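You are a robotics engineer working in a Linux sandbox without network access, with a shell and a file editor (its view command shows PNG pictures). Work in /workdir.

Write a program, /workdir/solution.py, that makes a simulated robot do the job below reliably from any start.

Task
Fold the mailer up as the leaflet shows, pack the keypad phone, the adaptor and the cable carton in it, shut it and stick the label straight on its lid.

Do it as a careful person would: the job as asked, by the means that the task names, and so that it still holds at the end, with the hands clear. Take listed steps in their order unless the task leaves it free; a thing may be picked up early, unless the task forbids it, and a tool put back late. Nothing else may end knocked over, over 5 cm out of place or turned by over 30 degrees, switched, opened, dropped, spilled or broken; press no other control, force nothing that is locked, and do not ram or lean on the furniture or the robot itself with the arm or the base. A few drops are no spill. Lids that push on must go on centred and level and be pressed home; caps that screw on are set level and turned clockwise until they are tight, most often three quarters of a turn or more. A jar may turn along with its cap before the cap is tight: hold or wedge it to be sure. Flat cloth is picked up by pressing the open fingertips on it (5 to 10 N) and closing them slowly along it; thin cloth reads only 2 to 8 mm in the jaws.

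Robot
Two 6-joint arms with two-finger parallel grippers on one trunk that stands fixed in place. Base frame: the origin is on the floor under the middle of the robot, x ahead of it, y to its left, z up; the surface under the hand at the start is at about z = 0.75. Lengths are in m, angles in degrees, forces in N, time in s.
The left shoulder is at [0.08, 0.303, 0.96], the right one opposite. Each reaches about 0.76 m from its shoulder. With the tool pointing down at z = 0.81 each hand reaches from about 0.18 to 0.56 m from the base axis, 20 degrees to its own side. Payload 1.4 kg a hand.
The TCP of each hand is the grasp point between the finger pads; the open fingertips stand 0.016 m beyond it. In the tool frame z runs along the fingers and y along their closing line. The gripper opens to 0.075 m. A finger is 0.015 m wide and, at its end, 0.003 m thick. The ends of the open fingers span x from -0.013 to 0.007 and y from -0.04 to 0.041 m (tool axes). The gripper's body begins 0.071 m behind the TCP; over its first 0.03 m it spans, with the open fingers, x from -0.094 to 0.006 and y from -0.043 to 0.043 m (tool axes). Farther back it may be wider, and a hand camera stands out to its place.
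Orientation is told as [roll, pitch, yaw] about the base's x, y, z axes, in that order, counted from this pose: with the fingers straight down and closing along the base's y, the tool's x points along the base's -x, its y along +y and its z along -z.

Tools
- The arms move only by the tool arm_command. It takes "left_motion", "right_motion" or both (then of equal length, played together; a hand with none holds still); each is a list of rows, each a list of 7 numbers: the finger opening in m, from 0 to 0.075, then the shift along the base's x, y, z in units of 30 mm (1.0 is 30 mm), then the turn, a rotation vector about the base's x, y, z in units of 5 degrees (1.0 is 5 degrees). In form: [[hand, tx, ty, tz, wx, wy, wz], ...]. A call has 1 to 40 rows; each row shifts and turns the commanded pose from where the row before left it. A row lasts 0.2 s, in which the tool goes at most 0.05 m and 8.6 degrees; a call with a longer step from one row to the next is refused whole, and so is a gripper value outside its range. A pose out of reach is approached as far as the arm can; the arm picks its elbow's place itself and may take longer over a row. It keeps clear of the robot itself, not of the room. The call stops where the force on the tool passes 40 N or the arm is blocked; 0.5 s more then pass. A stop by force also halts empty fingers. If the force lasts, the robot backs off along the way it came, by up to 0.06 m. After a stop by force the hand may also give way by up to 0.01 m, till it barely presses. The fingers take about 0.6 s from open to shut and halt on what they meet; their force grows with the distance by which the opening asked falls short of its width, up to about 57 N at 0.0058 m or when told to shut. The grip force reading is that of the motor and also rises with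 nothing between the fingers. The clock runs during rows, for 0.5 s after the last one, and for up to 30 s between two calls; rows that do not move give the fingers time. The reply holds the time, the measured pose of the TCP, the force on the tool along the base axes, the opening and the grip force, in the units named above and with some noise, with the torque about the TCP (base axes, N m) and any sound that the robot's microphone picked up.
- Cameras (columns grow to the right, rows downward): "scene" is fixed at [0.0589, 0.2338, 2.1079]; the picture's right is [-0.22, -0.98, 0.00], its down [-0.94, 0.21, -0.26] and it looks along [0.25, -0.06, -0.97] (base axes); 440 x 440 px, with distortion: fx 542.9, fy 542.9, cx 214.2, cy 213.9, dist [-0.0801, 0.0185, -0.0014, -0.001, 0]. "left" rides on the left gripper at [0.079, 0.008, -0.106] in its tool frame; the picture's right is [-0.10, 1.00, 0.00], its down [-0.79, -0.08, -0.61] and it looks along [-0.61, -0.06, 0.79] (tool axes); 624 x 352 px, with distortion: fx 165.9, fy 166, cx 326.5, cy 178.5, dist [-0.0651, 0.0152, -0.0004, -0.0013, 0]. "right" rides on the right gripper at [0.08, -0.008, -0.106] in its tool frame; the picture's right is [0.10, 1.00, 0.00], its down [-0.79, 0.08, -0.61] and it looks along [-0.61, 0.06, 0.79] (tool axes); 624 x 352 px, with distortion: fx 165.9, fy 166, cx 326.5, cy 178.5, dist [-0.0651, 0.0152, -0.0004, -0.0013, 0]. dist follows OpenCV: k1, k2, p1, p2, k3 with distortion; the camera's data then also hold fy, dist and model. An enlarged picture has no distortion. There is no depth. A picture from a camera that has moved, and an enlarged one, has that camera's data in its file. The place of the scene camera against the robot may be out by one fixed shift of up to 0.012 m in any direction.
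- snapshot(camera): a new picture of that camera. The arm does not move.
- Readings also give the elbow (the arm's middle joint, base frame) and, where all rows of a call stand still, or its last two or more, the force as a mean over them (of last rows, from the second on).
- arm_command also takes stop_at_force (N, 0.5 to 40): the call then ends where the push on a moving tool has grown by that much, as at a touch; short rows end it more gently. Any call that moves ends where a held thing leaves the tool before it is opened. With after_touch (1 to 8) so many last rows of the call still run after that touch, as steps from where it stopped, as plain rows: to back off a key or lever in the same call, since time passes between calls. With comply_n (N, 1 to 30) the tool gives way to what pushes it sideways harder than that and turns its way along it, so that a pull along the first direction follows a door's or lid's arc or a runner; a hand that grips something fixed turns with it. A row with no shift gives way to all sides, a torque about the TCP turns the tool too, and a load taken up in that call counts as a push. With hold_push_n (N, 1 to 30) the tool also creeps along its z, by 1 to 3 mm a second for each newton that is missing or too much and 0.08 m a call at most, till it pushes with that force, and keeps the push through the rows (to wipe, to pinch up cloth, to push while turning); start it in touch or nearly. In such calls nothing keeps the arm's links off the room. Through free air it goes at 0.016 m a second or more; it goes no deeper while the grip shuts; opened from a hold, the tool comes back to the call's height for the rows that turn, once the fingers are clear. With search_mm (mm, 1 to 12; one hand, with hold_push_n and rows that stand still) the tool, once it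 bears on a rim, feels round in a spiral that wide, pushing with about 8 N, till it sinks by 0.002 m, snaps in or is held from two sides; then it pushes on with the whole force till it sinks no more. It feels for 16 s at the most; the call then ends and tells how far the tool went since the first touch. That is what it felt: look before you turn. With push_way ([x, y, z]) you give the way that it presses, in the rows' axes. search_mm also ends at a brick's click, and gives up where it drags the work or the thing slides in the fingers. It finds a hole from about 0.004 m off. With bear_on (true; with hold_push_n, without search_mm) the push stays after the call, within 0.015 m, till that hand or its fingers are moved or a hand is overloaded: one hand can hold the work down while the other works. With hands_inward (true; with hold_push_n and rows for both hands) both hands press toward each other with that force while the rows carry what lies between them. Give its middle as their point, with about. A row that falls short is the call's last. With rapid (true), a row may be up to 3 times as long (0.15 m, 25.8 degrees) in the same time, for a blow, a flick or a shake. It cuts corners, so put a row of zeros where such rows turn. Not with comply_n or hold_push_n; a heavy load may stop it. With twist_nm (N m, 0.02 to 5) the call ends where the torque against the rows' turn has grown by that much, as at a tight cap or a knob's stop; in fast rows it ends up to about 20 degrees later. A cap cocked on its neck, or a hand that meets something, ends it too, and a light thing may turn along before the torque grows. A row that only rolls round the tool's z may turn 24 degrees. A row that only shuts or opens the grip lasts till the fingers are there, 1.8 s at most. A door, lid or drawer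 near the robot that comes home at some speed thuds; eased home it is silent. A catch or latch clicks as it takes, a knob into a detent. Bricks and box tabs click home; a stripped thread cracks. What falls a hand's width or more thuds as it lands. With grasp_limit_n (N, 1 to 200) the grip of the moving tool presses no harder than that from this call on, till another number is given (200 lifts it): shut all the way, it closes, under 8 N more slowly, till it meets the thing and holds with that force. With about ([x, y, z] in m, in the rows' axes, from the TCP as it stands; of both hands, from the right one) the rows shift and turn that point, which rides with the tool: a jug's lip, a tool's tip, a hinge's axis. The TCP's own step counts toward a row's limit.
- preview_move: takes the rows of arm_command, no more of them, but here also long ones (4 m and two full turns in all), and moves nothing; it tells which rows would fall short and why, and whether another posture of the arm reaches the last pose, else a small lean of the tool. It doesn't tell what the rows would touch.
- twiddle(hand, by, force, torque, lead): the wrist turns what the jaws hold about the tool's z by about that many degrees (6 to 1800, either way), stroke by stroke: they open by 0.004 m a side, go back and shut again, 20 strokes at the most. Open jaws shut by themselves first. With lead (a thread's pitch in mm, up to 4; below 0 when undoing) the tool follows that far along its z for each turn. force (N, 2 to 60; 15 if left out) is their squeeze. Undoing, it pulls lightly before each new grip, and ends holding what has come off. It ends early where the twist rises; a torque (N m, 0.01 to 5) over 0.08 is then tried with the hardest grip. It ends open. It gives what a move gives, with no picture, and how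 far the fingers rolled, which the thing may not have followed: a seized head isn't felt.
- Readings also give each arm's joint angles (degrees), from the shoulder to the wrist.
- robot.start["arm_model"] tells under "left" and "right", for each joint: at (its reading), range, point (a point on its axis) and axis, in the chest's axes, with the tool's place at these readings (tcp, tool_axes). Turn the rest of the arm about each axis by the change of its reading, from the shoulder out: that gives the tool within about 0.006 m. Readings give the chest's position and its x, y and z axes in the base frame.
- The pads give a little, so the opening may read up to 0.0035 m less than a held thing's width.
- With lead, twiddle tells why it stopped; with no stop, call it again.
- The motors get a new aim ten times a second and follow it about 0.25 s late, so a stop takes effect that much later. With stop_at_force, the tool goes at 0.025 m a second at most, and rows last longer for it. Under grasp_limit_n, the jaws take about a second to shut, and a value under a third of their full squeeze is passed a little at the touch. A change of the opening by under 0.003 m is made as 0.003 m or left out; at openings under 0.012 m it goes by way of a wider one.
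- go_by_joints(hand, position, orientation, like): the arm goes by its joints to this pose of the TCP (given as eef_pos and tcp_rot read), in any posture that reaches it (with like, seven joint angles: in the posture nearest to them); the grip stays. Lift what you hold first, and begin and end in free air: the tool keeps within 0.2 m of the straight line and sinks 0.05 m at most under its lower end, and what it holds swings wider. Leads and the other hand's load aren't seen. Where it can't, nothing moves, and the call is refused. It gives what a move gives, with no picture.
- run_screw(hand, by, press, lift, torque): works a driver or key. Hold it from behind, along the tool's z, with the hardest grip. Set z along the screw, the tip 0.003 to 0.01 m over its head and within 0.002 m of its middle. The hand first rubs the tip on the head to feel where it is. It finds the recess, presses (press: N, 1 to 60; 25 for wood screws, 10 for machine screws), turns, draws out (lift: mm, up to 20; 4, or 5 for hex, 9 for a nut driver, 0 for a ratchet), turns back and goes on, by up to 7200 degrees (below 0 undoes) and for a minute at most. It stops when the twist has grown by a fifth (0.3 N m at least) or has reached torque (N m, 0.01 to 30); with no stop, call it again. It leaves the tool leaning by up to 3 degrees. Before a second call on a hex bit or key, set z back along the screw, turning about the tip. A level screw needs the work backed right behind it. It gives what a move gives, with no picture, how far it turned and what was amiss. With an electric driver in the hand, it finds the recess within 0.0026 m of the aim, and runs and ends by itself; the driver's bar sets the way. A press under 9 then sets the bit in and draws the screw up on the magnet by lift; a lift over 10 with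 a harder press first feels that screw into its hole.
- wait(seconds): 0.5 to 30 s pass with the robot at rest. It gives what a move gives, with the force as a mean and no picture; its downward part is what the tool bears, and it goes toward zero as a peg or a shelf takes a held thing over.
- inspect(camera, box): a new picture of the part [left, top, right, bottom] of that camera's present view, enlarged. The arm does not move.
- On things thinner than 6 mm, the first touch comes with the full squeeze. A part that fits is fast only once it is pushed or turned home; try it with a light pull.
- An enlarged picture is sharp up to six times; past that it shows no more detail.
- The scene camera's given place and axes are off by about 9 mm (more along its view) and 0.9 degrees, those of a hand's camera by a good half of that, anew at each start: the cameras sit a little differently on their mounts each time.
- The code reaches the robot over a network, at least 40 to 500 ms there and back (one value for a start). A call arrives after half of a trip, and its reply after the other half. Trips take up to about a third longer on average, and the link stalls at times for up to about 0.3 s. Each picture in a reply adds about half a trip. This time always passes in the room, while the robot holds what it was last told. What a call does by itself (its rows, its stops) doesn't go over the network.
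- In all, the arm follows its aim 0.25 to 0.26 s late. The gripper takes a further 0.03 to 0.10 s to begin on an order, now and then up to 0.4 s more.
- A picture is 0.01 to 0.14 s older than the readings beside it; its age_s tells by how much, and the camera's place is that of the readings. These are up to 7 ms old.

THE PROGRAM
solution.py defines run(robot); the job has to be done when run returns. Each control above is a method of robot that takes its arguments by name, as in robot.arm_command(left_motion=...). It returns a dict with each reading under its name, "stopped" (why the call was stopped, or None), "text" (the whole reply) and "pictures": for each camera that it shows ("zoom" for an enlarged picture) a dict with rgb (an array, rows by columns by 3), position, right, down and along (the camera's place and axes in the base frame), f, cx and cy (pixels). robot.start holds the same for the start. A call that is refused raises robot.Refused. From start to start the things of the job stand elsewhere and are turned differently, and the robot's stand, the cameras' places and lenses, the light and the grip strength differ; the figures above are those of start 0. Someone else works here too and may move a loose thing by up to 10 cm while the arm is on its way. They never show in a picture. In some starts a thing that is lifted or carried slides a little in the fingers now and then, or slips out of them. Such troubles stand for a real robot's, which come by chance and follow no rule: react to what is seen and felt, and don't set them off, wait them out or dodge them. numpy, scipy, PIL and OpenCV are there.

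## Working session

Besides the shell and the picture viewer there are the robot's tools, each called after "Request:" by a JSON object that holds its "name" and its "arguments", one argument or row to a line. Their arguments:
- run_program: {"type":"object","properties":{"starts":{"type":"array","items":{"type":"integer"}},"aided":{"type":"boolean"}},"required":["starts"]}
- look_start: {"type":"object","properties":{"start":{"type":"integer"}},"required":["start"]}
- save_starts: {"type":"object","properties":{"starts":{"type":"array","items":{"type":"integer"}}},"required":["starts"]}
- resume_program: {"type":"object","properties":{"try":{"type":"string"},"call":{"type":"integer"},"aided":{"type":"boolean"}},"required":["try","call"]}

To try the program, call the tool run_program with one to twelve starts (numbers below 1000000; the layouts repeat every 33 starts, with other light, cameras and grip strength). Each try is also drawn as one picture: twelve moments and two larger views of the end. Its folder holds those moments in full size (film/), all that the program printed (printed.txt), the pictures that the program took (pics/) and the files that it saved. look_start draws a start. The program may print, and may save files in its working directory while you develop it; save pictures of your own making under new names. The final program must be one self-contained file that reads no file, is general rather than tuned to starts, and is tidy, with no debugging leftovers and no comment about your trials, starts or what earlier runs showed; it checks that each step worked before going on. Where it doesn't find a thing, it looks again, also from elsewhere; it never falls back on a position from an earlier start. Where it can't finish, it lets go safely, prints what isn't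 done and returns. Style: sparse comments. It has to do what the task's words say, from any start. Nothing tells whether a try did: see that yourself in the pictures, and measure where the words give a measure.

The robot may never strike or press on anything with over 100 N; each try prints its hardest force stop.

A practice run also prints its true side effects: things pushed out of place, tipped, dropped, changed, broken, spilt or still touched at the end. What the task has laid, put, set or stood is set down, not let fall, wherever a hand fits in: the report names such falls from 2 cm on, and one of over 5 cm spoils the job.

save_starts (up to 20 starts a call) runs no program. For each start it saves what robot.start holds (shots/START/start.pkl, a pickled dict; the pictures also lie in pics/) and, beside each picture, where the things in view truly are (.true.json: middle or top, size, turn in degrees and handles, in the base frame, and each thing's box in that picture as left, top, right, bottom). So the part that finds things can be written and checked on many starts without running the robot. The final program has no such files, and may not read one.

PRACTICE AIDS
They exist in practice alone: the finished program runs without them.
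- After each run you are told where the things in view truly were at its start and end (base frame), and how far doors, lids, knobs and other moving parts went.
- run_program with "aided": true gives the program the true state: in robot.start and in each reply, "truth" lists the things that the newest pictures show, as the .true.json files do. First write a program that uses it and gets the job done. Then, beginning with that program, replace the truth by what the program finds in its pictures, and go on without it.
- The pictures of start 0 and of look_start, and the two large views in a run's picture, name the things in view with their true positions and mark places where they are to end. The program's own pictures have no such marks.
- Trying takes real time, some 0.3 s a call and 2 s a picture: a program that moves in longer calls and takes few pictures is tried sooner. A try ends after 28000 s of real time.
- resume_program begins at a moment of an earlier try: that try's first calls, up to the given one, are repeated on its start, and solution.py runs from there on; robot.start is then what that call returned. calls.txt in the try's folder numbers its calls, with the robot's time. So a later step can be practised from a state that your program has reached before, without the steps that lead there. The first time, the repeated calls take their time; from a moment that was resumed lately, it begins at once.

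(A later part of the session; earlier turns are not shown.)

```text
truly, at the start (base frame, m): mailer middle [0.406, -0.109, 0.751], turned 16.0 degrees; keypad phone middle [0.24, 0.252, 0.758], turned 155.0 degrees; mailer inside top [0.405, -0.105, 0.753], turned 16.0 degrees; adaptor middle [0.479, 0.223, 0.761], turned 14.0 degrees; cable carton middle [0.356, 0.3, 0.759], turned -62.0 degrees; label middle [0.437, -0.281, 0.825], turned -102.0 degrees; mailer left outer wall middle [0.284, -0.145, 0.751], turned to -0.0 degrees (shut 90.0, open 0.0); mailer left back ear middle [0.271, -0.061, 0.751], turned to 0.0 degrees (shut 90.0, open 0.0); mailer left wall top middle [0.25, -0.154, 0.751], turned to 0.0 degrees (shut 90.0, open 0.0); mailer back wall middle [0.382, -0.027, 0.751], turned to -0.0 degrees (shut 90.0, open 0.0); blue lead middle [0.303, 0.513, 0.752]; mailer left inner wall middle [0.217, -0.164, 0.751], turned to 0.0 degrees (shut 90.0, open 0.0); green lead middle [0.303, 0.401, 0.752]; mailer left front ear middle [0.318, -0.222, 0.751], turned to -0.0 degrees (shut 90.0, open 0.0); mailer left lid wing middle [0.256, 0.024, 0.751], turned to 0.0 degrees (shut 90.0, open 0.0); mailer front wall middle [0.43, -0.191, 0.751], turned to 0.0 degrees (shut 90.0, open 0.0)
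truly, at the end (base frame, m): mailer middle [0.361, 0.029, 0.752], turned -68.0 degrees; keypad phone middle [0.281, 0.305, 0.758], turned 134.0 degrees; mailer inside top [0.364, 0.03, 0.753], turned -68.0 degrees; adaptor middle [0.451, 0.331, 0.761], turned 89.0 degrees; cable carton middle [0.566, 0.249, 0.759], turned -106.0 degrees; label middle [0.439, -0.251, 0.914], turned -98.0 degrees; label feeder middle [0.487, -0.292, 0.787], turned -102.0 degrees; mailer right inner wall middle [0.434, -0.154, 0.752], turned to -0.0 degrees (shut 90.0, open 0.0); blue lead middle [0.303, 0.513, 0.752]; mailer right wall top middle [0.421, -0.122, 0.752], turned to 0.5 degrees (shut 90.0, open 0.0); mailer right front ear middle [0.326, -0.11, 0.753], turned to 0.0 degrees (shut 90.0, open 0.0); mailer right outer wall middle [0.408, -0.089, 0.752], turned to 0.1 degrees (shut 90.0, open 0.0); green lead middle [0.303, 0.401, 0.752]; blue plug middle [0.41, 0.537, 0.754], turned -90.0 degrees; yellow plug middle [0.414, 0.599, 0.755], turned -90.0 degrees; blue plug middle [0.411, 0.489, 0.755], turned -90.0 degrees
truly, parts that move: mailer left outer wall turns from 90 (shut) to 0 (open) degrees: -0 at the start, -0 to -0 on the way, 0 at the end; mailer left back ear turns from 90 (shut) to 0 (open) degrees: 0 at the start, 0 to 0.1 on the way, 0.1 at the end; mailer left wall top turns from 90 (shut) to 0 (open) degrees: 0 at the start, 0 to 0.1 on the way, 0.1 at the end; mailer back wall turns from 90 (shut) to 0 (open) degrees: -0 at the start, -0 to -0 on the way, -0 at the end; mailer left inner wall turns from 90 (shut) to 0 (open) degrees: 0 at the start, -0.1 to 0 on the way, -0.1 at the end; mailer left front ear turns from 90 (shut) to 0 (open) degrees: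 -0 at the start, -0 to 0.1 on the way, 0.1 at the end; mailer left lid wing turns from 90 (shut) to 0 (open) degrees: 0 at the start, 0 to 0.1 on the way, -0 at the end; mailer front wall turns from 90 (shut) to 0 (open) degrees: 0 at the start, 0 to 3 on the way, 3 at the end
exception in fold_ends

start 2: the program ran to its end; ended at 230 s after 152 calls; force stops 0; side effects: mp label is still touched; picture: runs/087_start2/film.png
truly, at the start (base frame, m): mailer middle [0.483, -0.068, 0.751], turned 148.0 degrees; keypad phone middle [0.381, 0.135, 0.758], turned 111.0 degrees; mailer inside top [0.481, -0.072, 0.753], turned 148.0 degrees; adaptor middle [0.494, 0.232, 0.761], turned 131.0 degrees; cable carton middle [0.721, 0.096, 0.759], turned -59.0 degrees; label middle [0.469, -0.414, 0.825], turned -79.0 degrees; mailer right lid wing middle [0.301, -0.154, 0.751], turned to 0.0 degrees (shut 90.0, open 0.0); mailer right back ear middle [0.34, -0.077, 0.751], turned to 0.0 degrees (shut 90.0, open 0.0); mailer lid middle [0.392, -0.212, 0.751], turned to -0.0 degrees (shut 90.0, open 0.0); mailer back wall middle [0.437, -0.141, 0.751], turned to -0.0 degrees (shut 90.0, open 0.0); mailer right outer wall middle [0.375, 0.0, 0.751], turned to -0.0 degrees (shut 90.0, open 0.0); mailer right wall top middle [0.345, 0.018, 0.751], turned to 0.0 degrees (shut 90.0, open 0.0); mailer right inner wall middle [0.316, 0.037, 0.751], turned to 0.0 degrees (shut 90.0, open 0.0); mailer tuck flap middle [0.35, -0.279, 0.751], turned to -0.0 degrees (shut 90.0, open 0.0); blue lead middle [0.403, 0.463, 0.752]; mailer right front ear middle [0.429, 0.065, 0.751], turned to -0.0 degrees (shut 90.0, open 0.0)
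truly, at the end (base frame, m): mailer middle [0.391, -0.013, 0.752], turned -79.0 degrees; keypad phone middle [0.609, 0.203, 0.758], turned 59.0 degrees; mailer inside top [0.395, -0.012, 0.753], turned -79.0 degrees; adaptor middle [0.494, 0.232, 0.761], turned 131.0 degrees; cable carton middle [0.721, 0.096, 0.759], turned -59.0 degrees; label middle [0.457, -0.383, 0.914], turned -75.0 degrees; label feeder middle [0.519, -0.405, 0.787], turned -79.0 degrees; blue lead middle [0.403, 0.463, 0.752]; mailer right inner wall middle [0.43, -0.206, 0.752], turned to 0.1 degrees (shut 90.0, open 0.0); mailer right wall top middle [0.423, -0.172, 0.752], turned to -0.1 degrees (shut 90.0, open 0.0); green lead middle [0.403, 0.351, 0.752]; mailer right outer wall middle [0.417, -0.138, 0.752], turned to 0.5 degrees (shut 90.0, open 0.0); yellow plug middle [0.514, 0.549, 0.755], turned -90.0 degrees; blue plug middle [0.51, 0.487, 0.754], turned -90.0 degrees; mailer right front ear middle [0.332, -0.144, 0.754], turned to 0.2 degrees (shut 90.0, open 0.0); blue plug middle [0.511, 0.439, 0.755], turned -90.0 degrees
truly, parts that move: mailer right lid wing turns from 90 (shut) to 0 (open) degrees: 0 at the start, 0 to 0.2 on the way, 0.1 at the end; mailer right back ear turns from 90 (shut) to 0 (open) degrees: 0 at the start, 0 to 0.3 on the way, 0.3 at the end; mailer lid turns from 90 (shut) to 0 (open) degrees: -0 at the start, -0 to -0 on the way, 0 at the end; mailer back wall turns from 90 (shut) to 0 (open) degrees: -0 at the start, -0 to 0.2 on the way, 0 at the end; mailer right outer wall turns from 90 (shut) to 0 (open) degrees: -0 at the start, -0 to 0.5 on the way, 0.5 at the end; mailer right wall top turns from 90 (shut) to 0 (open) degrees: 0 at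 the start, -0.1 to 0 on the way, -0.1 at the end; mailer right inner wall turns from 90 (shut) to 0 (open) degrees: 0 at the start, 0 to 0.1 on the way, 0.1 at the end; mailer tuck flap turns from 90 (shut) to 0 (open) degrees: -0 at the start, -0 to 0.2 on the way, 0.2 at the end
exception in fold_ends

start 11: the program ran to its end; ended at 250 s after 170 calls; force stops 0; side effects: mp label is still touched; picture: runs/087_start11/film.png
truly, at the start (base frame, m): mailer middle [0.465, 0.104, 0.751], turned -177.0 degrees; keypad phone middle [0.408, 0.281, 0.758], turned -75.0 degrees; mailer inside top [0.465, 0.1, 0.753], turned -177.0 degrees; adaptor middle [0.623, 0.292, 0.761], turned 116.0 degrees; cable carton middle [0.514, 0.367, 0.759], turned 28.0 degrees; label middle [0.39, -0.315, 0.825], turned -90.0 degrees; mailer right back ear middle [0.353, 0.015, 0.751], turned to 0.0 degrees (shut 90.0, open 0.0); mailer right lid wing middle [0.365, -0.07, 0.751], turned to 0.0 degrees (shut 90.0, open 0.0); mailer right inner wall middle [0.269, 0.095, 0.751], turned to 0.0 degrees (shut 90.0, open 0.0); mailer right wall top middle [0.303, 0.097, 0.751], turned to 0.0 degrees (shut 90.0, open 0.0); mailer right outer wall middle [0.338, 0.098, 0.751], turned to -0.0 degrees (shut 90.0, open 0.0); mailer right front ear middle [0.345, 0.183, 0.751], turned to -0.0 degrees (shut 90.0, open 0.0); mailer back wall middle [0.469, 0.018, 0.751], turned to -0.0 degrees (shut 90.0, open 0.0); mailer lid middle [0.473, -0.065, 0.751], turned to -0.0 degrees (shut 90.0, open 0.0); mailer front wall middle [0.461, 0.189, 0.751], turned to 0.0 degrees (shut 90.0, open 0.0); mailer tuck flap middle [0.476, -0.145, 0.751], turned to -0.0 degrees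 (shut 90.0, open 0.0)
truly, at the end (base frame, m): mailer middle [0.411, 0.067, 0.752], turned -88.0 degrees; keypad phone middle [0.353, 0.355, 0.758], turned -93.0 degrees; mailer inside top [0.415, 0.068, 0.753], turned -88.0 degrees; adaptor middle [0.623, 0.292, 0.761], turned 116.0 degrees; cable carton middle [0.514, 0.367, 0.759], turned 28.0 degrees; label middle [0.386, -0.286, 0.911], turned -86.0 degrees; label feeder middle [0.441, -0.315, 0.787], turned -90.0 degrees; blue lead middle [0.353, 0.563, 0.752]; green lead middle [0.353, 0.451, 0.752]; mailer right inner wall middle [0.418, -0.129, 0.753], turned to 0.0 degrees (shut 90.0, open 0.0); mailer right wall top middle [0.416, -0.095, 0.752], turned to 0.3 degrees (shut 90.0, open 0.0); blue plug middle [0.461, 0.539, 0.755], turned -90.0 degrees; blue plug middle [0.46, 0.587, 0.754], turned -90.0 degrees; green plug middle [0.462, 0.475, 0.756], turned -90.0 degrees; mailer right outer wall middle [0.415, -0.06, 0.752], turned to 0.5 degrees (shut 90.0, open 0.0); mailer right front ear middle [0.331, -0.052, 0.753], turned to 0.2 degrees (shut 90.0, open 0.0)
truly, parts that move: mailer right back ear turns from 90 (shut) to 0 (open) degrees: 0 at the start, 0 to 0.3 on the way, 0.3 at the end; mailer right lid wing turns from 90 (shut) to 0 (open) degrees: 0 at the start, 0 to 0.3 on the way, 0.3 at the end; mailer right inner wall turns from 90 (shut) to 0 (open) degrees: 0 at the start, 0 to 0 on the way, 0 at the end; mailer right wall top turns from 90 (shut) to 0 (open) degrees: 0 at the start, 0 to 0.4 on the way, 0.3 at the end; mailer right outer wall turns from 90 (shut) to 0 (open) degrees: -0 at the start, -0 to 0.8 on the way, 0.5 at the end; mailer right front ear turns from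 90 (shut) to 0 (open) degrees: -0 at the start, -0 to 0.2 on the way, 0.2 at the end; mailer back wall turns from 90 (shut) to 0 (open) degrees: -0 at the start, -0 to 0.1 on the way, -0 at the end; mailer lid turns from 90 (shut) to 0 (open) degrees: -0 at the start, -0 to -0 on the way, 0 at the end
exception in fold_ends

start 17: the program ran to its end; ended at 249 s after 156 calls; force stops 0; side effects: mp label is still touched; picture: runs/087_start17/film.png
truly, at the start (base frame, m): mailer middle [0.538, 0.035, 0.751], turned 90.0 degrees; keypad phone middle [0.413, 0.391, 0.758], turned 21.0 degrees; mailer inside top [0.534, 0.035, 0.753], turned 90.0 degrees; adaptor middle [0.431, 0.252, 0.761], turned 166.0 degrees; cable carton middle [0.592, 0.378, 0.759], turned -127.0 degrees; label middle [0.621, -0.251, 0.825], turned -93.0 degrees; mailer tuck flap middle [0.289, 0.037, 0.751], turned to -0.0 degrees (shut 90.0, open 0.0); mailer left lid wing middle [0.368, -0.071, 0.751], turned to 0.0 degrees (shut 90.0, open 0.0); mailer lid middle [0.369, 0.037, 0.751], turned to -0.0 degrees (shut 90.0, open 0.0); blue lead middle [0.453, 0.613, 0.752]; green lead middle [0.453, 0.501, 0.752]; mailer left back ear middle [0.453, -0.08, 0.751], turned to 0.0 degrees (shut 90.0, open 0.0); mailer back wall middle [0.453, 0.036, 0.751], turned to -0.0 degrees (shut 90.0, open 0.0); mailer right lid wing middle [0.37, 0.144, 0.751], turned to 0.0 degrees (shut 90.0, open 0.0); mailer right back ear middle [0.455, 0.152, 0.751], turned to 0.0 degrees (shut 90.0, open 0.0); mailer left outer wall middle [0.537, -0.092, 0.751], turned to -0.0 degrees (shut 90.0, open 0.0)
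truly, at the end (base frame, m): mailer middle [0.406, 0.055, 0.752], turned -85.0 degrees; keypad phone middle [0.413, 0.391, 0.758], turned 21.0 degrees; mailer inside top [0.41, 0.055, 0.753], turned -85.0 degrees; adaptor middle [0.509, 0.391, 0.761], turned -150.0 degrees; cable carton middle [0.592, 0.378, 0.759], turned -127.0 degrees; label middle [0.619, -0.217, 0.907], turned -89.0 degrees; label feeder middle [0.672, -0.254, 0.787], turned -93.0 degrees; mailer right inner wall middle [0.424, -0.141, 0.752], turned to 0.1 degrees (shut 90.0, open 0.0); mailer right lid wing middle [0.585, -0.036, 0.752], turned to 0.1 degrees (shut 90.0, open 0.0); mailer right back ear middle [0.501, -0.053, 0.752], turned to 0.1 degrees (shut 90.0, open 0.0); mailer right wall top middle [0.421, -0.107, 0.752], turned to -0.1 degrees (shut 90.0, open 0.0); green lead middle [0.453, 0.501, 0.752]; blue lead middle [0.453, 0.613, 0.752]; mailer right outer wall middle [0.418, -0.072, 0.752], turned to 0.1 degrees (shut 90.0, open 0.0); mailer right front ear middle [0.334, -0.069, 0.757], turned to 0.0 degrees (shut 90.0, open 0.0); mailer lid middle [0.575, 0.071, 0.752], turned to -0.0 degrees (shut 90.0, open 0.0)
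truly, parts that move: mailer tuck flap turns from 90 (shut) to 0 (open) degrees: -0 at the start, -0 to 0.2 on the way, 0.2 at the end; mailer left lid wing turns from 90 (shut) to 0 (open) degrees: 0 at the start, 0 to 0.2 on the way, 0 at the end; mailer lid turns from 90 (shut) to 0 (open) degrees: -0 at the start, -0 to -0 on the way, -0 at the end; mailer left back ear turns from 90 (shut) to 0 (open) degrees: 0 at the start, 0 to 0.2 on the way, 0.2 at the end; mailer back wall turns from 90 (shut) to 0 (open) degrees: -0 at the start, -0.1 to -0 on the way, -0.1 at the end; mailer right lid wing turns from 90 (shut) to 0 (open) degrees: 0 at the start, -0.1 to 0.1 on the way, 0.1 at the end; mailer right back ear turns from 90 (shut) to 0 (open) degrees: 0 at the start, 0 to 0.1 on the way, 0.1 at the end; mailer left outer wall turns from 90 (shut) to 0 (open) degrees: -0 at the start, -0 to 0.4 on the way, 0.3 at the end
exception in fold_ends

start 119: the program ran to its end; ended at 180 s after 111 calls; force stops 0; side effects: mp label is still touched; picture: runs/087_start119/film.png
truly, at the start (base frame, m): mailer middle [0.461, 0.042, 0.751], turned -98.0 degrees; keypad phone middle [0.453, 0.373, 0.758], turned -63.0 degrees; mailer inside top [0.465, 0.041, 0.753], turned -98.0 degrees; adaptor middle [0.601, 0.234, 0.761], turned -79.0 degrees; cable carton middle [0.655, 0.341, 0.759], turned -84.0 degrees; label middle [0.602, -0.214, 0.825], turned -70.0 degrees; mailer left front ear middle [0.393, 0.168, 0.751], turned to -0.0 degrees (shut 90.0, open 0.0); mailer left inner wall middle [0.487, 0.236, 0.751], turned to 0.0 degrees (shut 90.0, open 0.0); mailer left wall top middle [0.483, 0.202, 0.751], turned to 0.0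 degrees (shut 90.0, open 0.0); mailer left outer wall middle [0.478, 0.168, 0.751], turned to -0.0 degrees (shut 90.0, open 0.0); green lead middle [0.453, 0.501, 0.752]; mailer front wall middle [0.377, 0.053, 0.751], turned to 0.0 degrees (shut 90.0, open 0.0); mailer left back ear middle [0.56, 0.145, 0.751], turned to 0.0 degrees (shut 90.0, open 0.0); green plug middle [0.562, 0.477, 0.756], turned -90.0 degrees; mailer right inner wall middle [0.435, -0.153, 0.751], turned to 0.0 degrees (shut 90.0, open 0.0); green plug middle [0.562, 0.525, 0.756], turned -90.0 degrees
truly, at the end (base frame, m): mailer middle [0.413, 0.029, 0.752], turned -91.0 degrees; keypad phone middle [0.453, 0.373, 0.758], turned -63.0 degrees; mailer inside top [0.417, 0.029, 0.753], turned -91.0 degrees; adaptor middle [0.601, 0.234, 0.761], turned -79.0 degrees; cable carton middle [0.655, 0.341, 0.759], turned -84.0 degrees; label middle [0.585, -0.183, 0.909], turned -65.0 degrees; label feeder middle [0.65, -0.196, 0.787], turned -70.0 degrees; mailer right lid wing middle [0.58, -0.083, 0.752], turned to 0.1 degrees (shut 90.0, open 0.0); mailer right back ear middle [0.494, -0.089, 0.752], turned to 0.1 degrees (shut 90.0, open 0.0); mailer right inner wall middle [0.408, -0.168, 0.752], turned to 0.1 degrees (shut 90.0, open 0.0); mailer right wall top middle [0.409, -0.133, 0.752], turned to -0.1 degrees (shut 90.0, open 0.0); mailer right outer wall middle [0.41, -0.099, 0.752], turned to 0.2 degrees (shut 90.0, open 0.0); green lead middle [0.453, 0.501, 0.752]; mailer lid middle [0.583, 0.025, 0.752], turned to -0.0 degrees (shut 90.0, open 0.0); blue lead middle [0.453, 0.613, 0.752]; mailer tuck flap middle [0.663, 0.023, 0.751], turned to 0.0 degrees (shut 90.0, open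 0.0)
truly, parts that move: mailer left front ear turns from 90 (shut) to 0 (open) degrees: -0 at the start, -0 to 0.1 on the way, 0.1 at the end; mailer left inner wall turns from 90 (shut) to 0 (open) degrees: 0 at the start, 0 to 0.1 on the way, 0.1 at the end; mailer left wall top turns from 90 (shut) to 0 (open) degrees: 0 at the start, -0.1 to 0 on the way, -0.1 at the end; mailer left outer wall turns from 90 (shut) to 0 (open) degrees: -0 at the start, -0 to 0.2 on the way, 0.2 at the end; mailer front wall turns from 90 (shut) to 0 (open) degrees: 0 at the start, 0 to 25.8 on the way, 10.9 at the end; mailer left back ear turns from 90 (shut) to 0 (open) degrees: 0 at the start, 0 to 0.1 on the way, 0.1 at the end; mailer right inner wall turns from 90 (shut) to 0 (open) degrees: 0 at the start, 0 to 0.1 on the way, 0.1 at the end; mailer back wall turns from 90 (shut) to 0 (open) degrees: -0 at the start, -0 to -0 on the way, -0 at the end
exception in fold_ends

start 127: the program ran to its end; ended at 207 s after 132 calls; force stops 0; side effects: mp label is still touched; picture: runs/087_start127/film.png
truly, at the start (base frame, m): mailer middle [0.466, 0.089, 0.751], turned -100.0 degrees; keypad phone middle [0.377, 0.296, 0.758], turned 161.0 degrees; mailer inside top [0.47, 0.088, 0.753], turned -100.0 degrees; adaptor middle [0.508, 0.393, 0.761], turned -114.0 degrees; cable carton middle [0.63, 0.278, 0.759], turned 123.0 degrees; label middle [0.536, -0.263, 0.825], turned -58.0 degrees; mailer left front ear middle [0.404, 0.218, 0.751], turned to -0.0 degrees (shut 90.0, open 0.0); mailer right front ear middle [0.363, -0.011, 0.751], turned to -0.0 degrees (shut 90.0, open 0.0); mailer front wall middle [0.383, 0.104, 0.751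], turned to 0.0 degrees (shut 90.0, open 0.0); mailer left outer wall middle [0.489, 0.215, 0.751], turned to -0.0 degrees (shut 90.0, open 0.0); mailer left wall top middle [0.495, 0.249, 0.751], turned to 0.0 degrees (shut 90.0, open 0.0); mailer right outer wall middle [0.444, -0.036, 0.751], turned to -0.0 degrees (shut 90.0, open 0.0); mailer right wall top middle [0.438, -0.071, 0.751], turned to 0.0 degrees (shut 90.0, open 0.0); mailer right inner wall middle [0.432, -0.104, 0.751], turned to 0.0 degrees (shut 90.0, open 0.0); mailer left inner wall middle [0.501, 0.283, 0.751], turned to 0.0 degrees (shut 90.0, open 0.0); mailer left back ear middle [0.57, 0.189, 0.751], turned to 0.0 degrees (shut 90.0, open 0.0)
truly, at the end (base frame, m): mailer middle [0.401, 0.052, 0.752], turned -90.0 degrees; keypad phone middle [0.405, 0.379, 0.758], turned 89.0 degrees; mailer inside top [0.405, 0.052, 0.753], turned -90.0 degrees; adaptor middle [0.508, 0.393, 0.761], turned -114.0 degrees; cable carton middle [0.63, 0.278, 0.759], turned 123.0 degrees; label middle [0.515, -0.239, 0.911], turned -54.0 degrees; label feeder middle [0.579, -0.236, 0.787], turned -58.0 degrees; mailer right inner wall middle [0.4, -0.144, 0.752], turned to 0.1 degrees (shut 90.0, open 0.0); mailer right wall top middle [0.4, -0.11, 0.752], turned to -0.1 degrees (shut 90.0, open 0.0); mailer right back ear middle [0.484, -0.064, 0.752], turned to 0.0 degrees (shut 90.0, open 0.0); mailer right lid wing middle [0.57, -0.056, 0.752], turned to 0.0 degrees (shut 90.0, open 0.0); mailer right outer wall middle [0.4, -0.075, 0.752], turned to 0.2 degrees (shut 90.0, open 0.0); green lead middle [0.453, 0.501, 0.752]; blue lead middle [0.453, 0.613, 0.752]; mailer right front ear middle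 [0.316, -0.063, 0.754], turned to 0.0 degrees (shut 90.0, open 0.0); mailer back wall middle [0.487, 0.052, 0.752], turned to -0.0 degrees (shut 90.0, open 0.0)
truly, parts that move: mailer left front ear turns from 90 (shut) to 0 (open) degrees: -0 at the start, -0 to -0 on the way, 0 at the end; mailer right front ear turns from 90 (shut) to 0 (open) degrees: -0 at the start, -0 to -0 on the way, 0 at the end; mailer front wall turns from 90 (shut) to 0 (open) degrees: 0 at the start, 0 to 4.3 on the way, 4.3 at the end; mailer left outer wall turns from 90 (shut) to 0 (open) degrees: -0 at the start, -0 to 0.3 on the way, 0.2 at the end; mailer left wall top turns from 90 (shut) to 0 (open) degrees: 0 at the start, -0.1 to 0 on the way, -0.1 at the end; mailer right outer wall turns from 90 (shut) to 0 (open) degrees: -0 at the start, -0 to 0.2 on the way, 0.2 at the end; mailer right wall top turns from 90 (shut) to 0 (open) degrees: 0 at the start, -0.1 to 0 on the way, -0.1 at the end; mailer right inner wall turns from 90 (shut) to 0 (open) degrees: 0 at the start, 0 to 0.1 on the way, 0.1 at the end
exception in fold_ends

start 131: the program ran to its end; ended at 190 s after 109 calls; force stops 0; side effects: mp label is still touched; picture: runs/087_start131/film.png
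truly, at the start (base frame, m): mailer middle [0.434, 0.085, 0.751], turned -79.0 degrees; keypad phone middle [0.374, 0.376, 0.758], turned 110.0 degrees; mailer inside top [0.438, 0.086, 0.753], turned -79.0 degrees; adaptor middle [0.508, 0.472, 0.761], turned -110.0 degrees; cable carton middle [0.573, 0.357, 0.759], turned 13.0 degrees; label middle [0.558, -0.219, 0.825], turned -51.0 degrees; mailer right front ear middle [0.374, -0.045, 0.751], turned to -0.0 degrees (shut 90.0, open 0.0); mailer front wall middle [0.351, 0.068, 0.751], turned to 0.0 degrees (shut 90.0, open 0.0); mailer right outer wall middle [0.459, -0.04, 0.751], turned to -0.0 degrees (shut 90.0, open 0.0); mailer right wall top middle [0.466, -0.074, 0.751], turned to 0.0 degrees (shut 90.0, open 0.0); mailer right inner wall middle [0.472, -0.108, 0.751], turned to 0.0 degrees (shut 90.0, open 0.0); mailer left front ear middle [0.329, 0.183, 0.751], turned to -0.0 degrees (shut 90.0, open 0.0); green lead middle [0.403, 0.551, 0.752]; mailer right back ear middle [0.539, -0.013, 0.751], turned to 0.0 degrees (shut 90.0, open 0.0); mailer left outer wall middle [0.409, 0.21, 0.751], turned to -0.0 degrees (shut 90.0, open 0.0); mailer back wall middle [0.518, 0.102, 0.751], turned to -0.0 degrees (shut 90.0, open 0.0)
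truly, at the end (base frame, m): mailer middle [0.387, 0.054, 0.752], turned -88.0 degrees; keypad phone middle [0.374, 0.376, 0.758], turned 110.0 degrees; mailer inside top [0.391, 0.054, 0.753], turned -88.0 degrees; adaptor middle [0.508, 0.472, 0.761], turned -110.0 degrees; cable carton middle [0.573, 0.357, 0.759], turned 13.0 degrees; label middle [0.535, -0.199, 0.912], turned -44.0 degrees; label feeder middle [0.598, -0.187, 0.787], turned -51.0 degrees; mailer right inner wall middle [0.392, -0.143, 0.752], turned to 0.1 degrees (shut 90.0, open 0.0); mailer right lid wing middle [0.559, -0.049, 0.752], turned to 0.0 degrees (shut 90.0, open 0.0); mailer right back ear middle [0.474, -0.06, 0.752], turned to 0.0 degrees (shut 90.0, open 0.0); mailer right wall top middle [0.391, -0.108, 0.752], turned to -0.1 degrees (shut 90.0, open 0.0); green lead middle [0.403, 0.551, 0.752]; mailer right outer wall middle [0.39, -0.073, 0.752], turned to 0.1 degrees (shut 90.0, open 0.0); blue lead middle [0.403, 0.663, 0.752]; mailer right front ear middle [0.307, -0.064, 0.759], turned to 0.0 degrees (shut 90.0, open 0.0); mailer lid middle [0.556, 0.058, 0.752], turned to -0.0 degrees (shut 90.0, open 0.0)
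truly, parts that move: mailer right front ear turns from 90 (shut) to 0 (open) degrees: -0 at the start, -0 to -0 on the way, 0 at the end; mailer front wall turns from 90 (shut) to 0 (open) degrees: 0 at the start, 0 to 38.5 on the way, 13.5 at the end; mailer right outer wall turns from 90 (shut) to 0 (open) degrees: -0 at the start, -0 to 0.2 on the way, 0.1 at the end; mailer right wall top turns from 90 (shut) to 0 (open) degrees: 0 at the start, -0.1 to 0 on the way, -0.1 at the end; mailer right inner wall turns from 90 (shut) to 0 (open) degrees: 0 at the start, 0 to 0.1 on the way, 0.1 at the end; mailer left front ear turns from 90 (shut) to 0 (open) degrees: -0 at the start, -0 to 0.1 on the way, 0.1 at the end; mailer right back ear turns from 90 (shut) to 0 (open) degrees: 0 at the start, 0 to 0 on the way, 0 at the end; mailer left outer wall turns from 90 (shut) to 0 (open) degrees: -0 at the start, -0 to 0.2 on the way, 0.2 at the end
exception in fold_ends

start 108: the program ran to its end; ended at 206 s after 159 calls; force stops 0; side effects: mp label is still touched; picture: runs/087_start108/film.png
truly, at the start (base frame, m): mailer middle [0.355, 0.006, 0.751], turned -107.0 degrees; keypad phone middle [0.426, 0.337, 0.758], turned -146.0 degrees; mailer inside top [0.359, 0.005, 0.753], turned -107.0 degrees; adaptor middle [0.557, 0.267, 0.761], turned -132.0 degrees; cable carton middle [0.535, 0.173, 0.759], turned 105.0 degrees; label middle [0.388, -0.309, 0.825], turned -83.0 degrees; mailer right front ear middle [0.241, -0.08, 0.751], turned to -0.0 degrees (shut 90.0, open 0.0); mailer right outer wall middle [0.318, -0.116, 0.751], turned to -0.0 degrees (shut 90.0, open 0.0); mailer front wall middle [0.274, 0.031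, 0.751], turned to 0.0 degrees (shut 90.0, open 0.0); mailer right wall top middle [0.308, -0.149, 0.751], turned to 0.0 degrees (shut 90.0, open 0.0); mailer right inner wall middle [0.298, -0.182, 0.751], turned to 0.0 degrees (shut 90.0, open 0.0); mailer right back ear middle [0.402, -0.13, 0.751], turned to 0.0 degrees (shut 90.0, open 0.0); mailer back wall middle [0.437, -0.019, 0.751], turned to -0.0 degrees (shut 90.0, open 0.0); mailer left front ear middle [0.309, 0.142, 0.751], turned to -0.0 degrees (shut 90.0, open 0.0); mailer left inner wall middle [0.413, 0.194, 0.751], turned to 0.0 degrees (shut 90.0, open 0.0); mailer left wall top middle [0.403, 0.161, 0.751], turned to 0.0 degrees (shut 90.0, open 0.0)
truly, at the end (base frame, m): mailer middle [0.392, 0.035, 0.752], turned -87.0 degrees; keypad phone middle [0.491, 0.356, 0.758], turned -120.0 degrees; mailer inside top [0.396, 0.035, 0.753], turned -87.0 degrees; adaptor middle [0.557, 0.267, 0.761], turned -132.0 degrees; cable carton middle [0.642, 0.303, 0.759], turned 90.0 degrees; label middle [0.381, -0.28, 0.911], turned -80.0 degrees; label feeder middle [0.439, -0.303, 0.787], turned -83.0 degrees; mailer right inner wall middle [0.403, -0.162, 0.752], turned to 0.0 degrees (shut 90.0, open 0.0); blue lead middle [0.353, 0.563, 0.752]; mailer right wall top middle [0.401, -0.127, 0.752], turned to 0.9 degrees (shut 90.0, open 0.0); green lead middle [0.353, 0.451, 0.752]; mailer right outer wall middle [0.399, -0.093, 0.752], turned to 0.1 degrees (shut 90.0, open 0.0); mailer right front ear middle [0.315, -0.086, 0.757], turned to 0.1 degrees (shut 90.0, open 0.0); blue plug middle [0.461, 0.539, 0.755], turned -90.0 degrees; mailer right back ear middle [0.482, -0.077, 0.752], turned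 to 0.2 degrees (shut 90.0, open 0.0); green plug middle [0.462, 0.475, 0.756], turned -90.0 degrees
truly, parts that move: mailer right front ear turns from 90 (shut) to 0 (open) degrees: -0 at the start, -0 to 0.1 on the way, 0.1 at the end; mailer right outer wall turns from 90 (shut) to 0 (open) degrees: -0 at the start, -0.1 to 0.1 on the way, 0.1 at the end; mailer front wall turns from 90 (shut) to 0 (open) degrees: 0 at the start, 0 to 25.1 on the way, 11 at the end; mailer right wall top turns from 90 (shut) to 0 (open) degrees: 0 at the start, 0 to 1 on the way, 0.9 at the end; mailer right inner wall turns from 90 (shut) to 0 (open) degrees: 0 at the start, 0 to 0 on the way, 0 at the end; mailer right back ear turns from 90 (shut) to 0 (open) degrees: 0 at the start, 0 to 0.2 on the way, 0.2 at the end; mailer back wall turns from 90 (shut) to 0 (open) degrees: -0 at the start, -0 to -0 on the way, -0 at the end; mailer left front ear turns from 90 (shut) to 0 (open) degrees: -0 at the start, -0 to -0 on the way, 0 at the end
exception in fold_ends

start 109: the program ran to its end; ended at 199 s after 152 calls; force stops 1, the hardest at 40 N; side effects: mp label is still touched; picture: runs/087_start109/film.png
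truly, at the start (base frame, m): mailer middle [0.433, -0.086, 0.751], turned -119.0 degrees; keypad phone middle [0.331, 0.172, 0.758], turned -11.0 degrees; mailer inside top [0.437, -0.088, 0.753], turned -119.0 degrees; adaptor middle [0.514, 0.205, 0.761], turned 3.0 degrees; cable carton middle [0.417, 0.198, 0.759], turned -5.0 degrees; label middle [0.393, -0.408, 0.825], turned -98.0 degrees; mailer right front ear middle [0.303, -0.147, 0.751], turned to -0.0 degrees (shut 90.0, open 0.0); mailer right outer wall middle [0.371, -0.198, 0.751], turned to -0.0 degrees (shut 90.0, open 0.0); mailer front wall middle [0.359, -0.045, 0.751], turned to 0.0 degrees (shut 90.0, open 0.0); mailer right wall top middle [0.354, -0.228, 0.751], turned to 0.0 degrees (shut 90.0, open 0.0); mailer right inner wall middle [0.337, -0.258, 0.751], turned to 0.0 degrees (shut 90.0, open 0.0); mailer right back ear middle [0.45, -0.229, 0.751], turned to 0.0 degrees (shut 90.0, open 0.0); mailer back wall middle [0.508, -0.128, 0.751], turned to -0.0 degrees (shut 90.0, open 0.0); blue lead middle [0.403, 0.463, 0.752]; mailer left front ear middle [0.416, 0.056, 0.751], turned to -0.0 degrees (shut 90.0, open 0.0); green lead middle [0.403, 0.351, 0.752]
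truly, at the end (base frame, m): mailer middle [0.411, -0.032, 0.752], turned -82.0 degrees; keypad phone middle [0.631, 0.193, 0.758], turned -120.0 degrees; mailer inside top [0.415, -0.031, 0.753], turned -82.0 degrees; adaptor middle [0.514, 0.205, 0.761], turned 3.0 degrees; cable carton middle [0.322, 0.284, 0.759], turned -45.0 degrees; label middle [0.39, -0.375, 0.912], turned -93.0 degrees; label feeder middle [0.444, -0.415, 0.787], turned -98.0 degrees; mailer right inner wall middle [0.44, -0.226, 0.752], turned to -0.0 degrees (shut 90.0, open 0.0); blue lead middle [0.403, 0.463, 0.752]; mailer right wall top middle [0.435, -0.192, 0.752], turned to 0.3 degrees (shut 90.0, open 0.0); mailer right front ear middle [0.346, -0.159, 0.758], turned to 0.1 degrees (shut 90.0, open 0.0); mailer right outer wall middle [0.43, -0.158, 0.752], turned to 0.1 degrees (shut 90.0, open 0.0); green lead middle [0.403, 0.351, 0.752]; yellow plug middle [0.514, 0.549, 0.755], turned -90.0 degrees; blue plug middle [0.51, 0.487, 0.754], turned -90.0 degrees; mailer right back ear middle [0.511, -0.134, 0.752], turned to 0.1 degrees (shut 90.0, open 0.0)
truly, parts that move: mailer right front ear turns from 90 (shut) to 0 (open) degrees: -0 at the start, -0 to 0.1 on the way, 0.1 at the end; mailer right outer wall turns from 90 (shut) to 0 (open) degrees: -0 at the start, -0 to 0.1 on the way, 0.1 at the end; mailer front wall turns from 90 (shut) to 0 (open) degrees: 0 at the start, 0 to 24.5 on the way, 12.5 at the end; mailer right wall top turns from 90 (shut) to 0 (open) degrees: 0 at the start, 0 to 0.3 on the way, 0.3 at the end; mailer right inner wall turns from 90 (shut) to 0 (open) degrees: 0 at the start, 0 to 0 on the way, -0 at the end; mailer right back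 ear turns from 90 (shut) to 0 (open) degrees: 0 at the start, 0 to 0.1 on the way, 0.1 at the end; mailer back wall turns from 90 (shut) to 0 (open) degrees: -0 at the start, -0 to -0 on the way, 0 at the end; mailer left front ear turns from 90 (shut) to 0 (open) degrees: -0 at the start, -0 to -0 on the way, 0 at the end
exception in fold_ends
```

```bash
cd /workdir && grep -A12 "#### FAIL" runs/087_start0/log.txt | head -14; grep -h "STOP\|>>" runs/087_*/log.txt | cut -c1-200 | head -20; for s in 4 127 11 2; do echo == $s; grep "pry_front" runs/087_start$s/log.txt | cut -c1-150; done
```

```text
    return _wrapfunc(a, 'round', decimals=decimals, out=out)
    return _wrapit(obj, method, *args, **kwds)
    result = getattr(arr, method)(*args, **kwds)
numpy._core._exceptions._UFuncOutputCastingError: Cannot cast ufunc 'multiply' output from dtype('float64') to dtype('bool') with casting rule 'same_kind'

92 release+2 L[-78 60 79] F[1 1 -1] w75 m[2 -1 2] 0 fw=10
93 release+3 L[-78 60 79] F[0 0 -1] w75 m[2 -1 2] 0 fw=10
94 let_go+4 L[-66 58 188] F[-1 1 -2] w75 m[2 -1 2] 0 fw=10
   .find_label (0.528 -0.125 9) [ 1 -1 75] 0 t0
98 pinch_lab+3 R[84 -260 144] F[0 0 1] w30 m[2 -1 2] 0 
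  [125] STOP stopped in row 3 (left hand): the force on the tool passed its limit at 40 N (the readings are from after the stop); the commanded pose is now the measured one [0.5, -1.2, 0.6] [0.3, -0.5
  [163] STOP stopped in row 3 (left hand): the force on the tool passed its limit at 40 N (the readings are from after the stop); the commanded pose is now the measured one [1.1, -0.2, 1.9] [-0.5, -0.
== 4
159 pry_front+8 L[-78 57 40] F[-1 2 1] w74 m[2 -9 2] -1 
163 pry_front+10 L[-80 61 3] F[1 -1 2] w74 m[2 -9 2] -1 
164 pry_front+12 L[-82 62 -1] F[-1 -3 25] w73 g8 m[2 -9 1] -1 
165 pry_front+16 L[-76 62 13] F[-2 1 15] w71 m[2 -9 1] -1 fw=3
166 pry_front+21 L[-79 60 76] F[1 -2 0] w75 m[2 -9 2] -1 fw=3
   .pry_front False
== 127
103 pry_front+8 L[-80 59 40] F[-1 2 1] w75 m[4 0 2] 1 
106 pry_front+10 L[-85 61 0] F[-2 0 22] w74 m[4 0 1] 1 
107 pry_front+12 L[-83 61 -1] F[-3 -1 24] w71 m[4 0 1] 1 
108 pry_front+12 L[-82 61 0] F[-5 1 24] w70 g8 m[4 0 1] 1 
109 pry_front+16 L[-78 61 13] F[-3 0 14] w68 m[4 0 1] 1 fw=4
110 pry_front+21 L[-80 59 78] F[2 -2 0] w75 m[4 0 2] 1 fw=4
   .pry_front False
== 11
142 pry_front+8 L[-80 60 42] F[-2 3 0] w75 m[4 -4 2] 0 
145 pry_front+10 L[-84 60 -1] F[-2 -1 23] w75 m[4 -4 1] 0 
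146 pry_front+12 L[-84 61 -1] F[-2 -1 26] w73 g7 m[3 -4 1] 0 
147 pry_front+12 L[-83 60 -1] F[-3 -1 24] w70 g7 m[3 -4 1] 0 
148 pry_front+16 L[-78 60 13] F[-3 1 15] w68 m[3 -4 1] 0 fw=3
149 pry_front+21 L[-79 58 79] F[2 -2 0] w75 m[3 -4 2] 0 fw=3
   .pry_front False
== 2
126 pry_front+8 L[-78 59 42] F[-1 3 1] w75 m[3 -5 2] -1 
128 pry_front+10 L[-81 60 0] F[-4 -1 22] w75 m[3 -5 1] -1 
129 pry_front+12 L[-80 61 -1] F[-4 0 26] w73 g9 m[3 -5 1] -1 
130 pry_front+16 L[-76 61 13] F[-2 2 18] w71 m[3 -5 1] -1 fw=5
131 pry_front+21 L[-81 57 76] F[1 -1 0] w75 m[3 -5 2] -1 fw=5
   .pry_front False
```

```bash
cd /workdir && for s in 0 22 5 17 119 131 108 109; do echo == $s; grep "pry_front" runs/087_start$s/log.txt | cut -c1-150 | tail -n +2 | grep -v "+21"; done; grep -B4 -A3 STOP runs/087_start4/log.txt runs/087_start109/log.txt | cut -c1-170; grep -h "####.*call" runs/087_*/log.txt | awk '{print $2,$5}' | sort | tr '\n' ' '
```

```text
== 0
85 pry_front+10 L[-82 62 1] F[-1 -1 26] w75 m[2 -1 1] 0 
86 pry_front+12 L[-83 62 1] F[-3 0 27] w73 g4 m[1 -1 1] 0 
87 pry_front+12 L[-82 62 1] F[-7 1 27] w71 g13 m[1 -1 1] 0 
88 pry_front+16 L[-78 62 15] F[-4 0 17] w69 g4 m[1 -1 1] 0 fw=25
89 pry_front+16 L[-74 62 21] F[-3 0 16] w68 m[1 -1 1] 0 fw=10
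   .pry_front True
== 22
77 pry_front+10 L[-85 62 -2] F[-4 -1 22] w75 m[10 -3 1] -1 
78 pry_front+12 L[-83 62 -2] F[-2 -2 23] w71 m[10 -3 1] -1 
79 pry_front+12 L[-82 62 -2] F[-5 -1 23] w70 g9 m[10 -3 1] -1 
80 pry_front+16 L[-78 62 12] F[-4 0 13] w69 g2 m[10 -3 1] -1 fw=25
81 pry_front+16 L[-73 62 19] F[-1 -1 15] w68 m[10 -3 1] -1 fw=7
   .pry_front True
== 5
109 pry_front+10 L[-84 59 0] F[1 -2 23] w75 m[12 2 1] 0 
110 pry_front+12 L[-84 59 0] F[-1 0 27] w72 g4 m[11 2 1] 0 
111 pry_front+12 L[-83 59 0] F[-4 0 23] w70 g11 m[11 2 1] 0 
112 pry_front+16 L[-78 60 13] F[-4 1 16] w69 g5 m[11 2 1] 0 fw=25
113 pry_front+16 L[-73 60 20] F[-2 0 13] w68 m[11 2 1] 0 fw=8
   .pry_front True
== 17
131 pry_front+10 L[-85 60 -2] F[-4 -1 22] w75 m[6 -10 1] -2 
132 pry_front+12 L[-84 60 -3] F[-3 -2 23] w72 g2 m[6 -10 1] -2 
133 pry_front+12 L[-83 60 -2] F[-4 -1 23] w72 g17 m[6 -10 1] -2 
134 pry_front+16 L[-78 61 13] F[-3 0 15] w70 g6 m[6 -10 1] -2 fw=26
135 pry_front+16 L[-73 61 19] F[-1 -1 13] w68 m[6 -10 1] -2 fw=11
   .pry_front True
== 119
85 pry_front+10 L[-83 63 0] F[-2 -1 22] w75 m[1 -4 1] -0 
86 pry_front+12 L[-82 63 -1] F[-2 -2 25] w72 m[1 -4 1] -0 
87 pry_front+12 L[-81 63 -1] F[-4 0 24] w72 g13 m[1 -4 1] -0 
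88 pry_front+16 L[-76 64 14] F[-5 1 15] w70 g6 m[1 -4 1] -0 fw=26
89 pry_front+16 L[-71 63 20] F[-3 1 15] w68 m[1 -4 1] -0 fw=11
   .pry_front True
== 131
83 pry_front+10 L[-82 61 1] F[-4 0 24] w75 m[-5 3 1] 1 
84 pry_front+12 L[-80 61 1] F[-5 1 27] w72 m[-5 3 1] 1 
85 pry_front+12 L[-80 61 1] F[-6 1 25] w71 g15 m[-5 3 1] 1 
86 pry_front+16 L[-76 60 15] F[-3 0 17] w70 g7 m[-5 3 1] 1 fw=26
87 pry_front+16 L[-72 60 21] F[-3 2 16] w69 m[-5 3 1] 1 fw=38
   .pry_front True
== 108
132 pry_front+10 L[-80 58 1] F[0 0 24] w74 m[-10 0 1] -0 
133 pry_front+12 L[-80 58 1] F[-2 -1 25] w73 g7 m[-11 0 1] -0 
134 pry_front+12 L[-80 58 1] F[-5 0 24] w72 g15 m[-11 0 1] -0 
135 pry_front+16 L[-76 58 14] F[-4 0 16] w70 g7 m[-11 0 1] -0 fw=25
136 pry_front+16 L[-72 58 20] F[-3 0 17] w68 m[-11 0 1] -0 fw=11
   .pry_front True
== 109
125 pry_front+10 L[-82 61 1] F[0 -1 1] w75 m[2 -2 2] -0 
126 pry_front+12 L[-82 63 -2] F[-2 -2 24] w72 g5 m[1 -2 1] -0 
127 pry_front+12 L[-82 63 -2] F[-5 1 22] w71 g15 m[1 -2 1] -0 
128 pry_front+16 L[-78 63 12] F[-3 1 15] w70 g8 m[1 -2 1] -0 fw=24
129 pry_front+16 L[-72 63 18] F[-4 2 15] w68 m[1 -2 1] -0 fw=12
   .pry_front True
runs/087_start4/log.txt-159 pry_front+8 L[-78 57 40] F[-1 2 1] w74 m[2 -9 2] -1 
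runs/087_start4/log.txt-160 follow+5 L[-79 60 7] F[0 1 0] w74 m[2 -9 2] -1 
runs/087_start4/log.txt-161 follow+5 L[-80 62 9] F[0 -1 -1] w74 m[2 -9 2] -1 
runs/087_start4/log.txt-162 follow+5 L[-80 60 9] F[1 -3 -2] w74 m[2 -9 2] -1 
runs/087_start4/log.txt:  [163] STOP stopped in row 3 (left hand): the force on the tool passed its limit at 40 N (the readings are from after the stop); the commanded po
runs/087_start4/log.txt-163 pry_front+10 L[-80 61 3] F[1 -1 2] w74 m[2 -9 2] -1 
runs/087_start4/log.txt-164 pry_front+12 L[-82 62 -1] F[-1 -3 25] w73 g8 m[2 -9 1] -1 
runs/087_start4/log.txt-165 pry_front+16 L[-76 62 13] F[-2 1 15] w71 m[2 -9 1] -1 fw=3
--
runs/087_start109/log.txt-122 #### m[2 -2 2] -0 
runs/087_start109/log.txt-== ckpt place_blank call 122
runs/087_start109/log.txt-123 pry_front+8 L[-80 58 43] F[-2 3 1] w75 m[2 -2 2] -0 
runs/087_start109/log.txt-124 follow+5 L[-81 59 10] F[1 -1 1] w75 m[2 -2 2] -0 
runs/087_start109/log.txt:  [125] STOP stopped in row 3 (left hand): the force on the tool passed its limit at 40 N (the readings are from after the stop); the commanded 
runs/087_start109/log.txt-125 pry_front+10 L[-82 61 1] F[0 -1 1] w75 m[2 -2 2] -0 
runs/087_start109/log.txt-126 pry_front+12 L[-82 63 -2] F[-2 -2 24] w72 g5 m[1 -2 1] -0 
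runs/087_start109/log.txt-127 pry_front+12 L[-82 63 -2] F[-5 1 22] w71 g15 m[1 -2 1] -0 
make_room t=139 make_room t=28 make_room t=28 make_room t=29 make_room t=30 make_room t=56 make_room t=61 make_room t=66 make_room t=66 make_room t=75 make_room t=78 make_room t=84 place_blank t=110 place_blank t=127 place_blank t=129 place_blank t=137 place_blank t=156 place_blank t=156 place_blank t=157 place_blank t=161 place_blank t=191 place_blank t=202 place_blank t=207 place_blank t=298 survey t=24 survey t=25 survey t=25 survey t=26 survey t=26 survey t=28 survey t=28 survey t=28 survey t=29 survey t=29 survey t=30 survey t=32 
```

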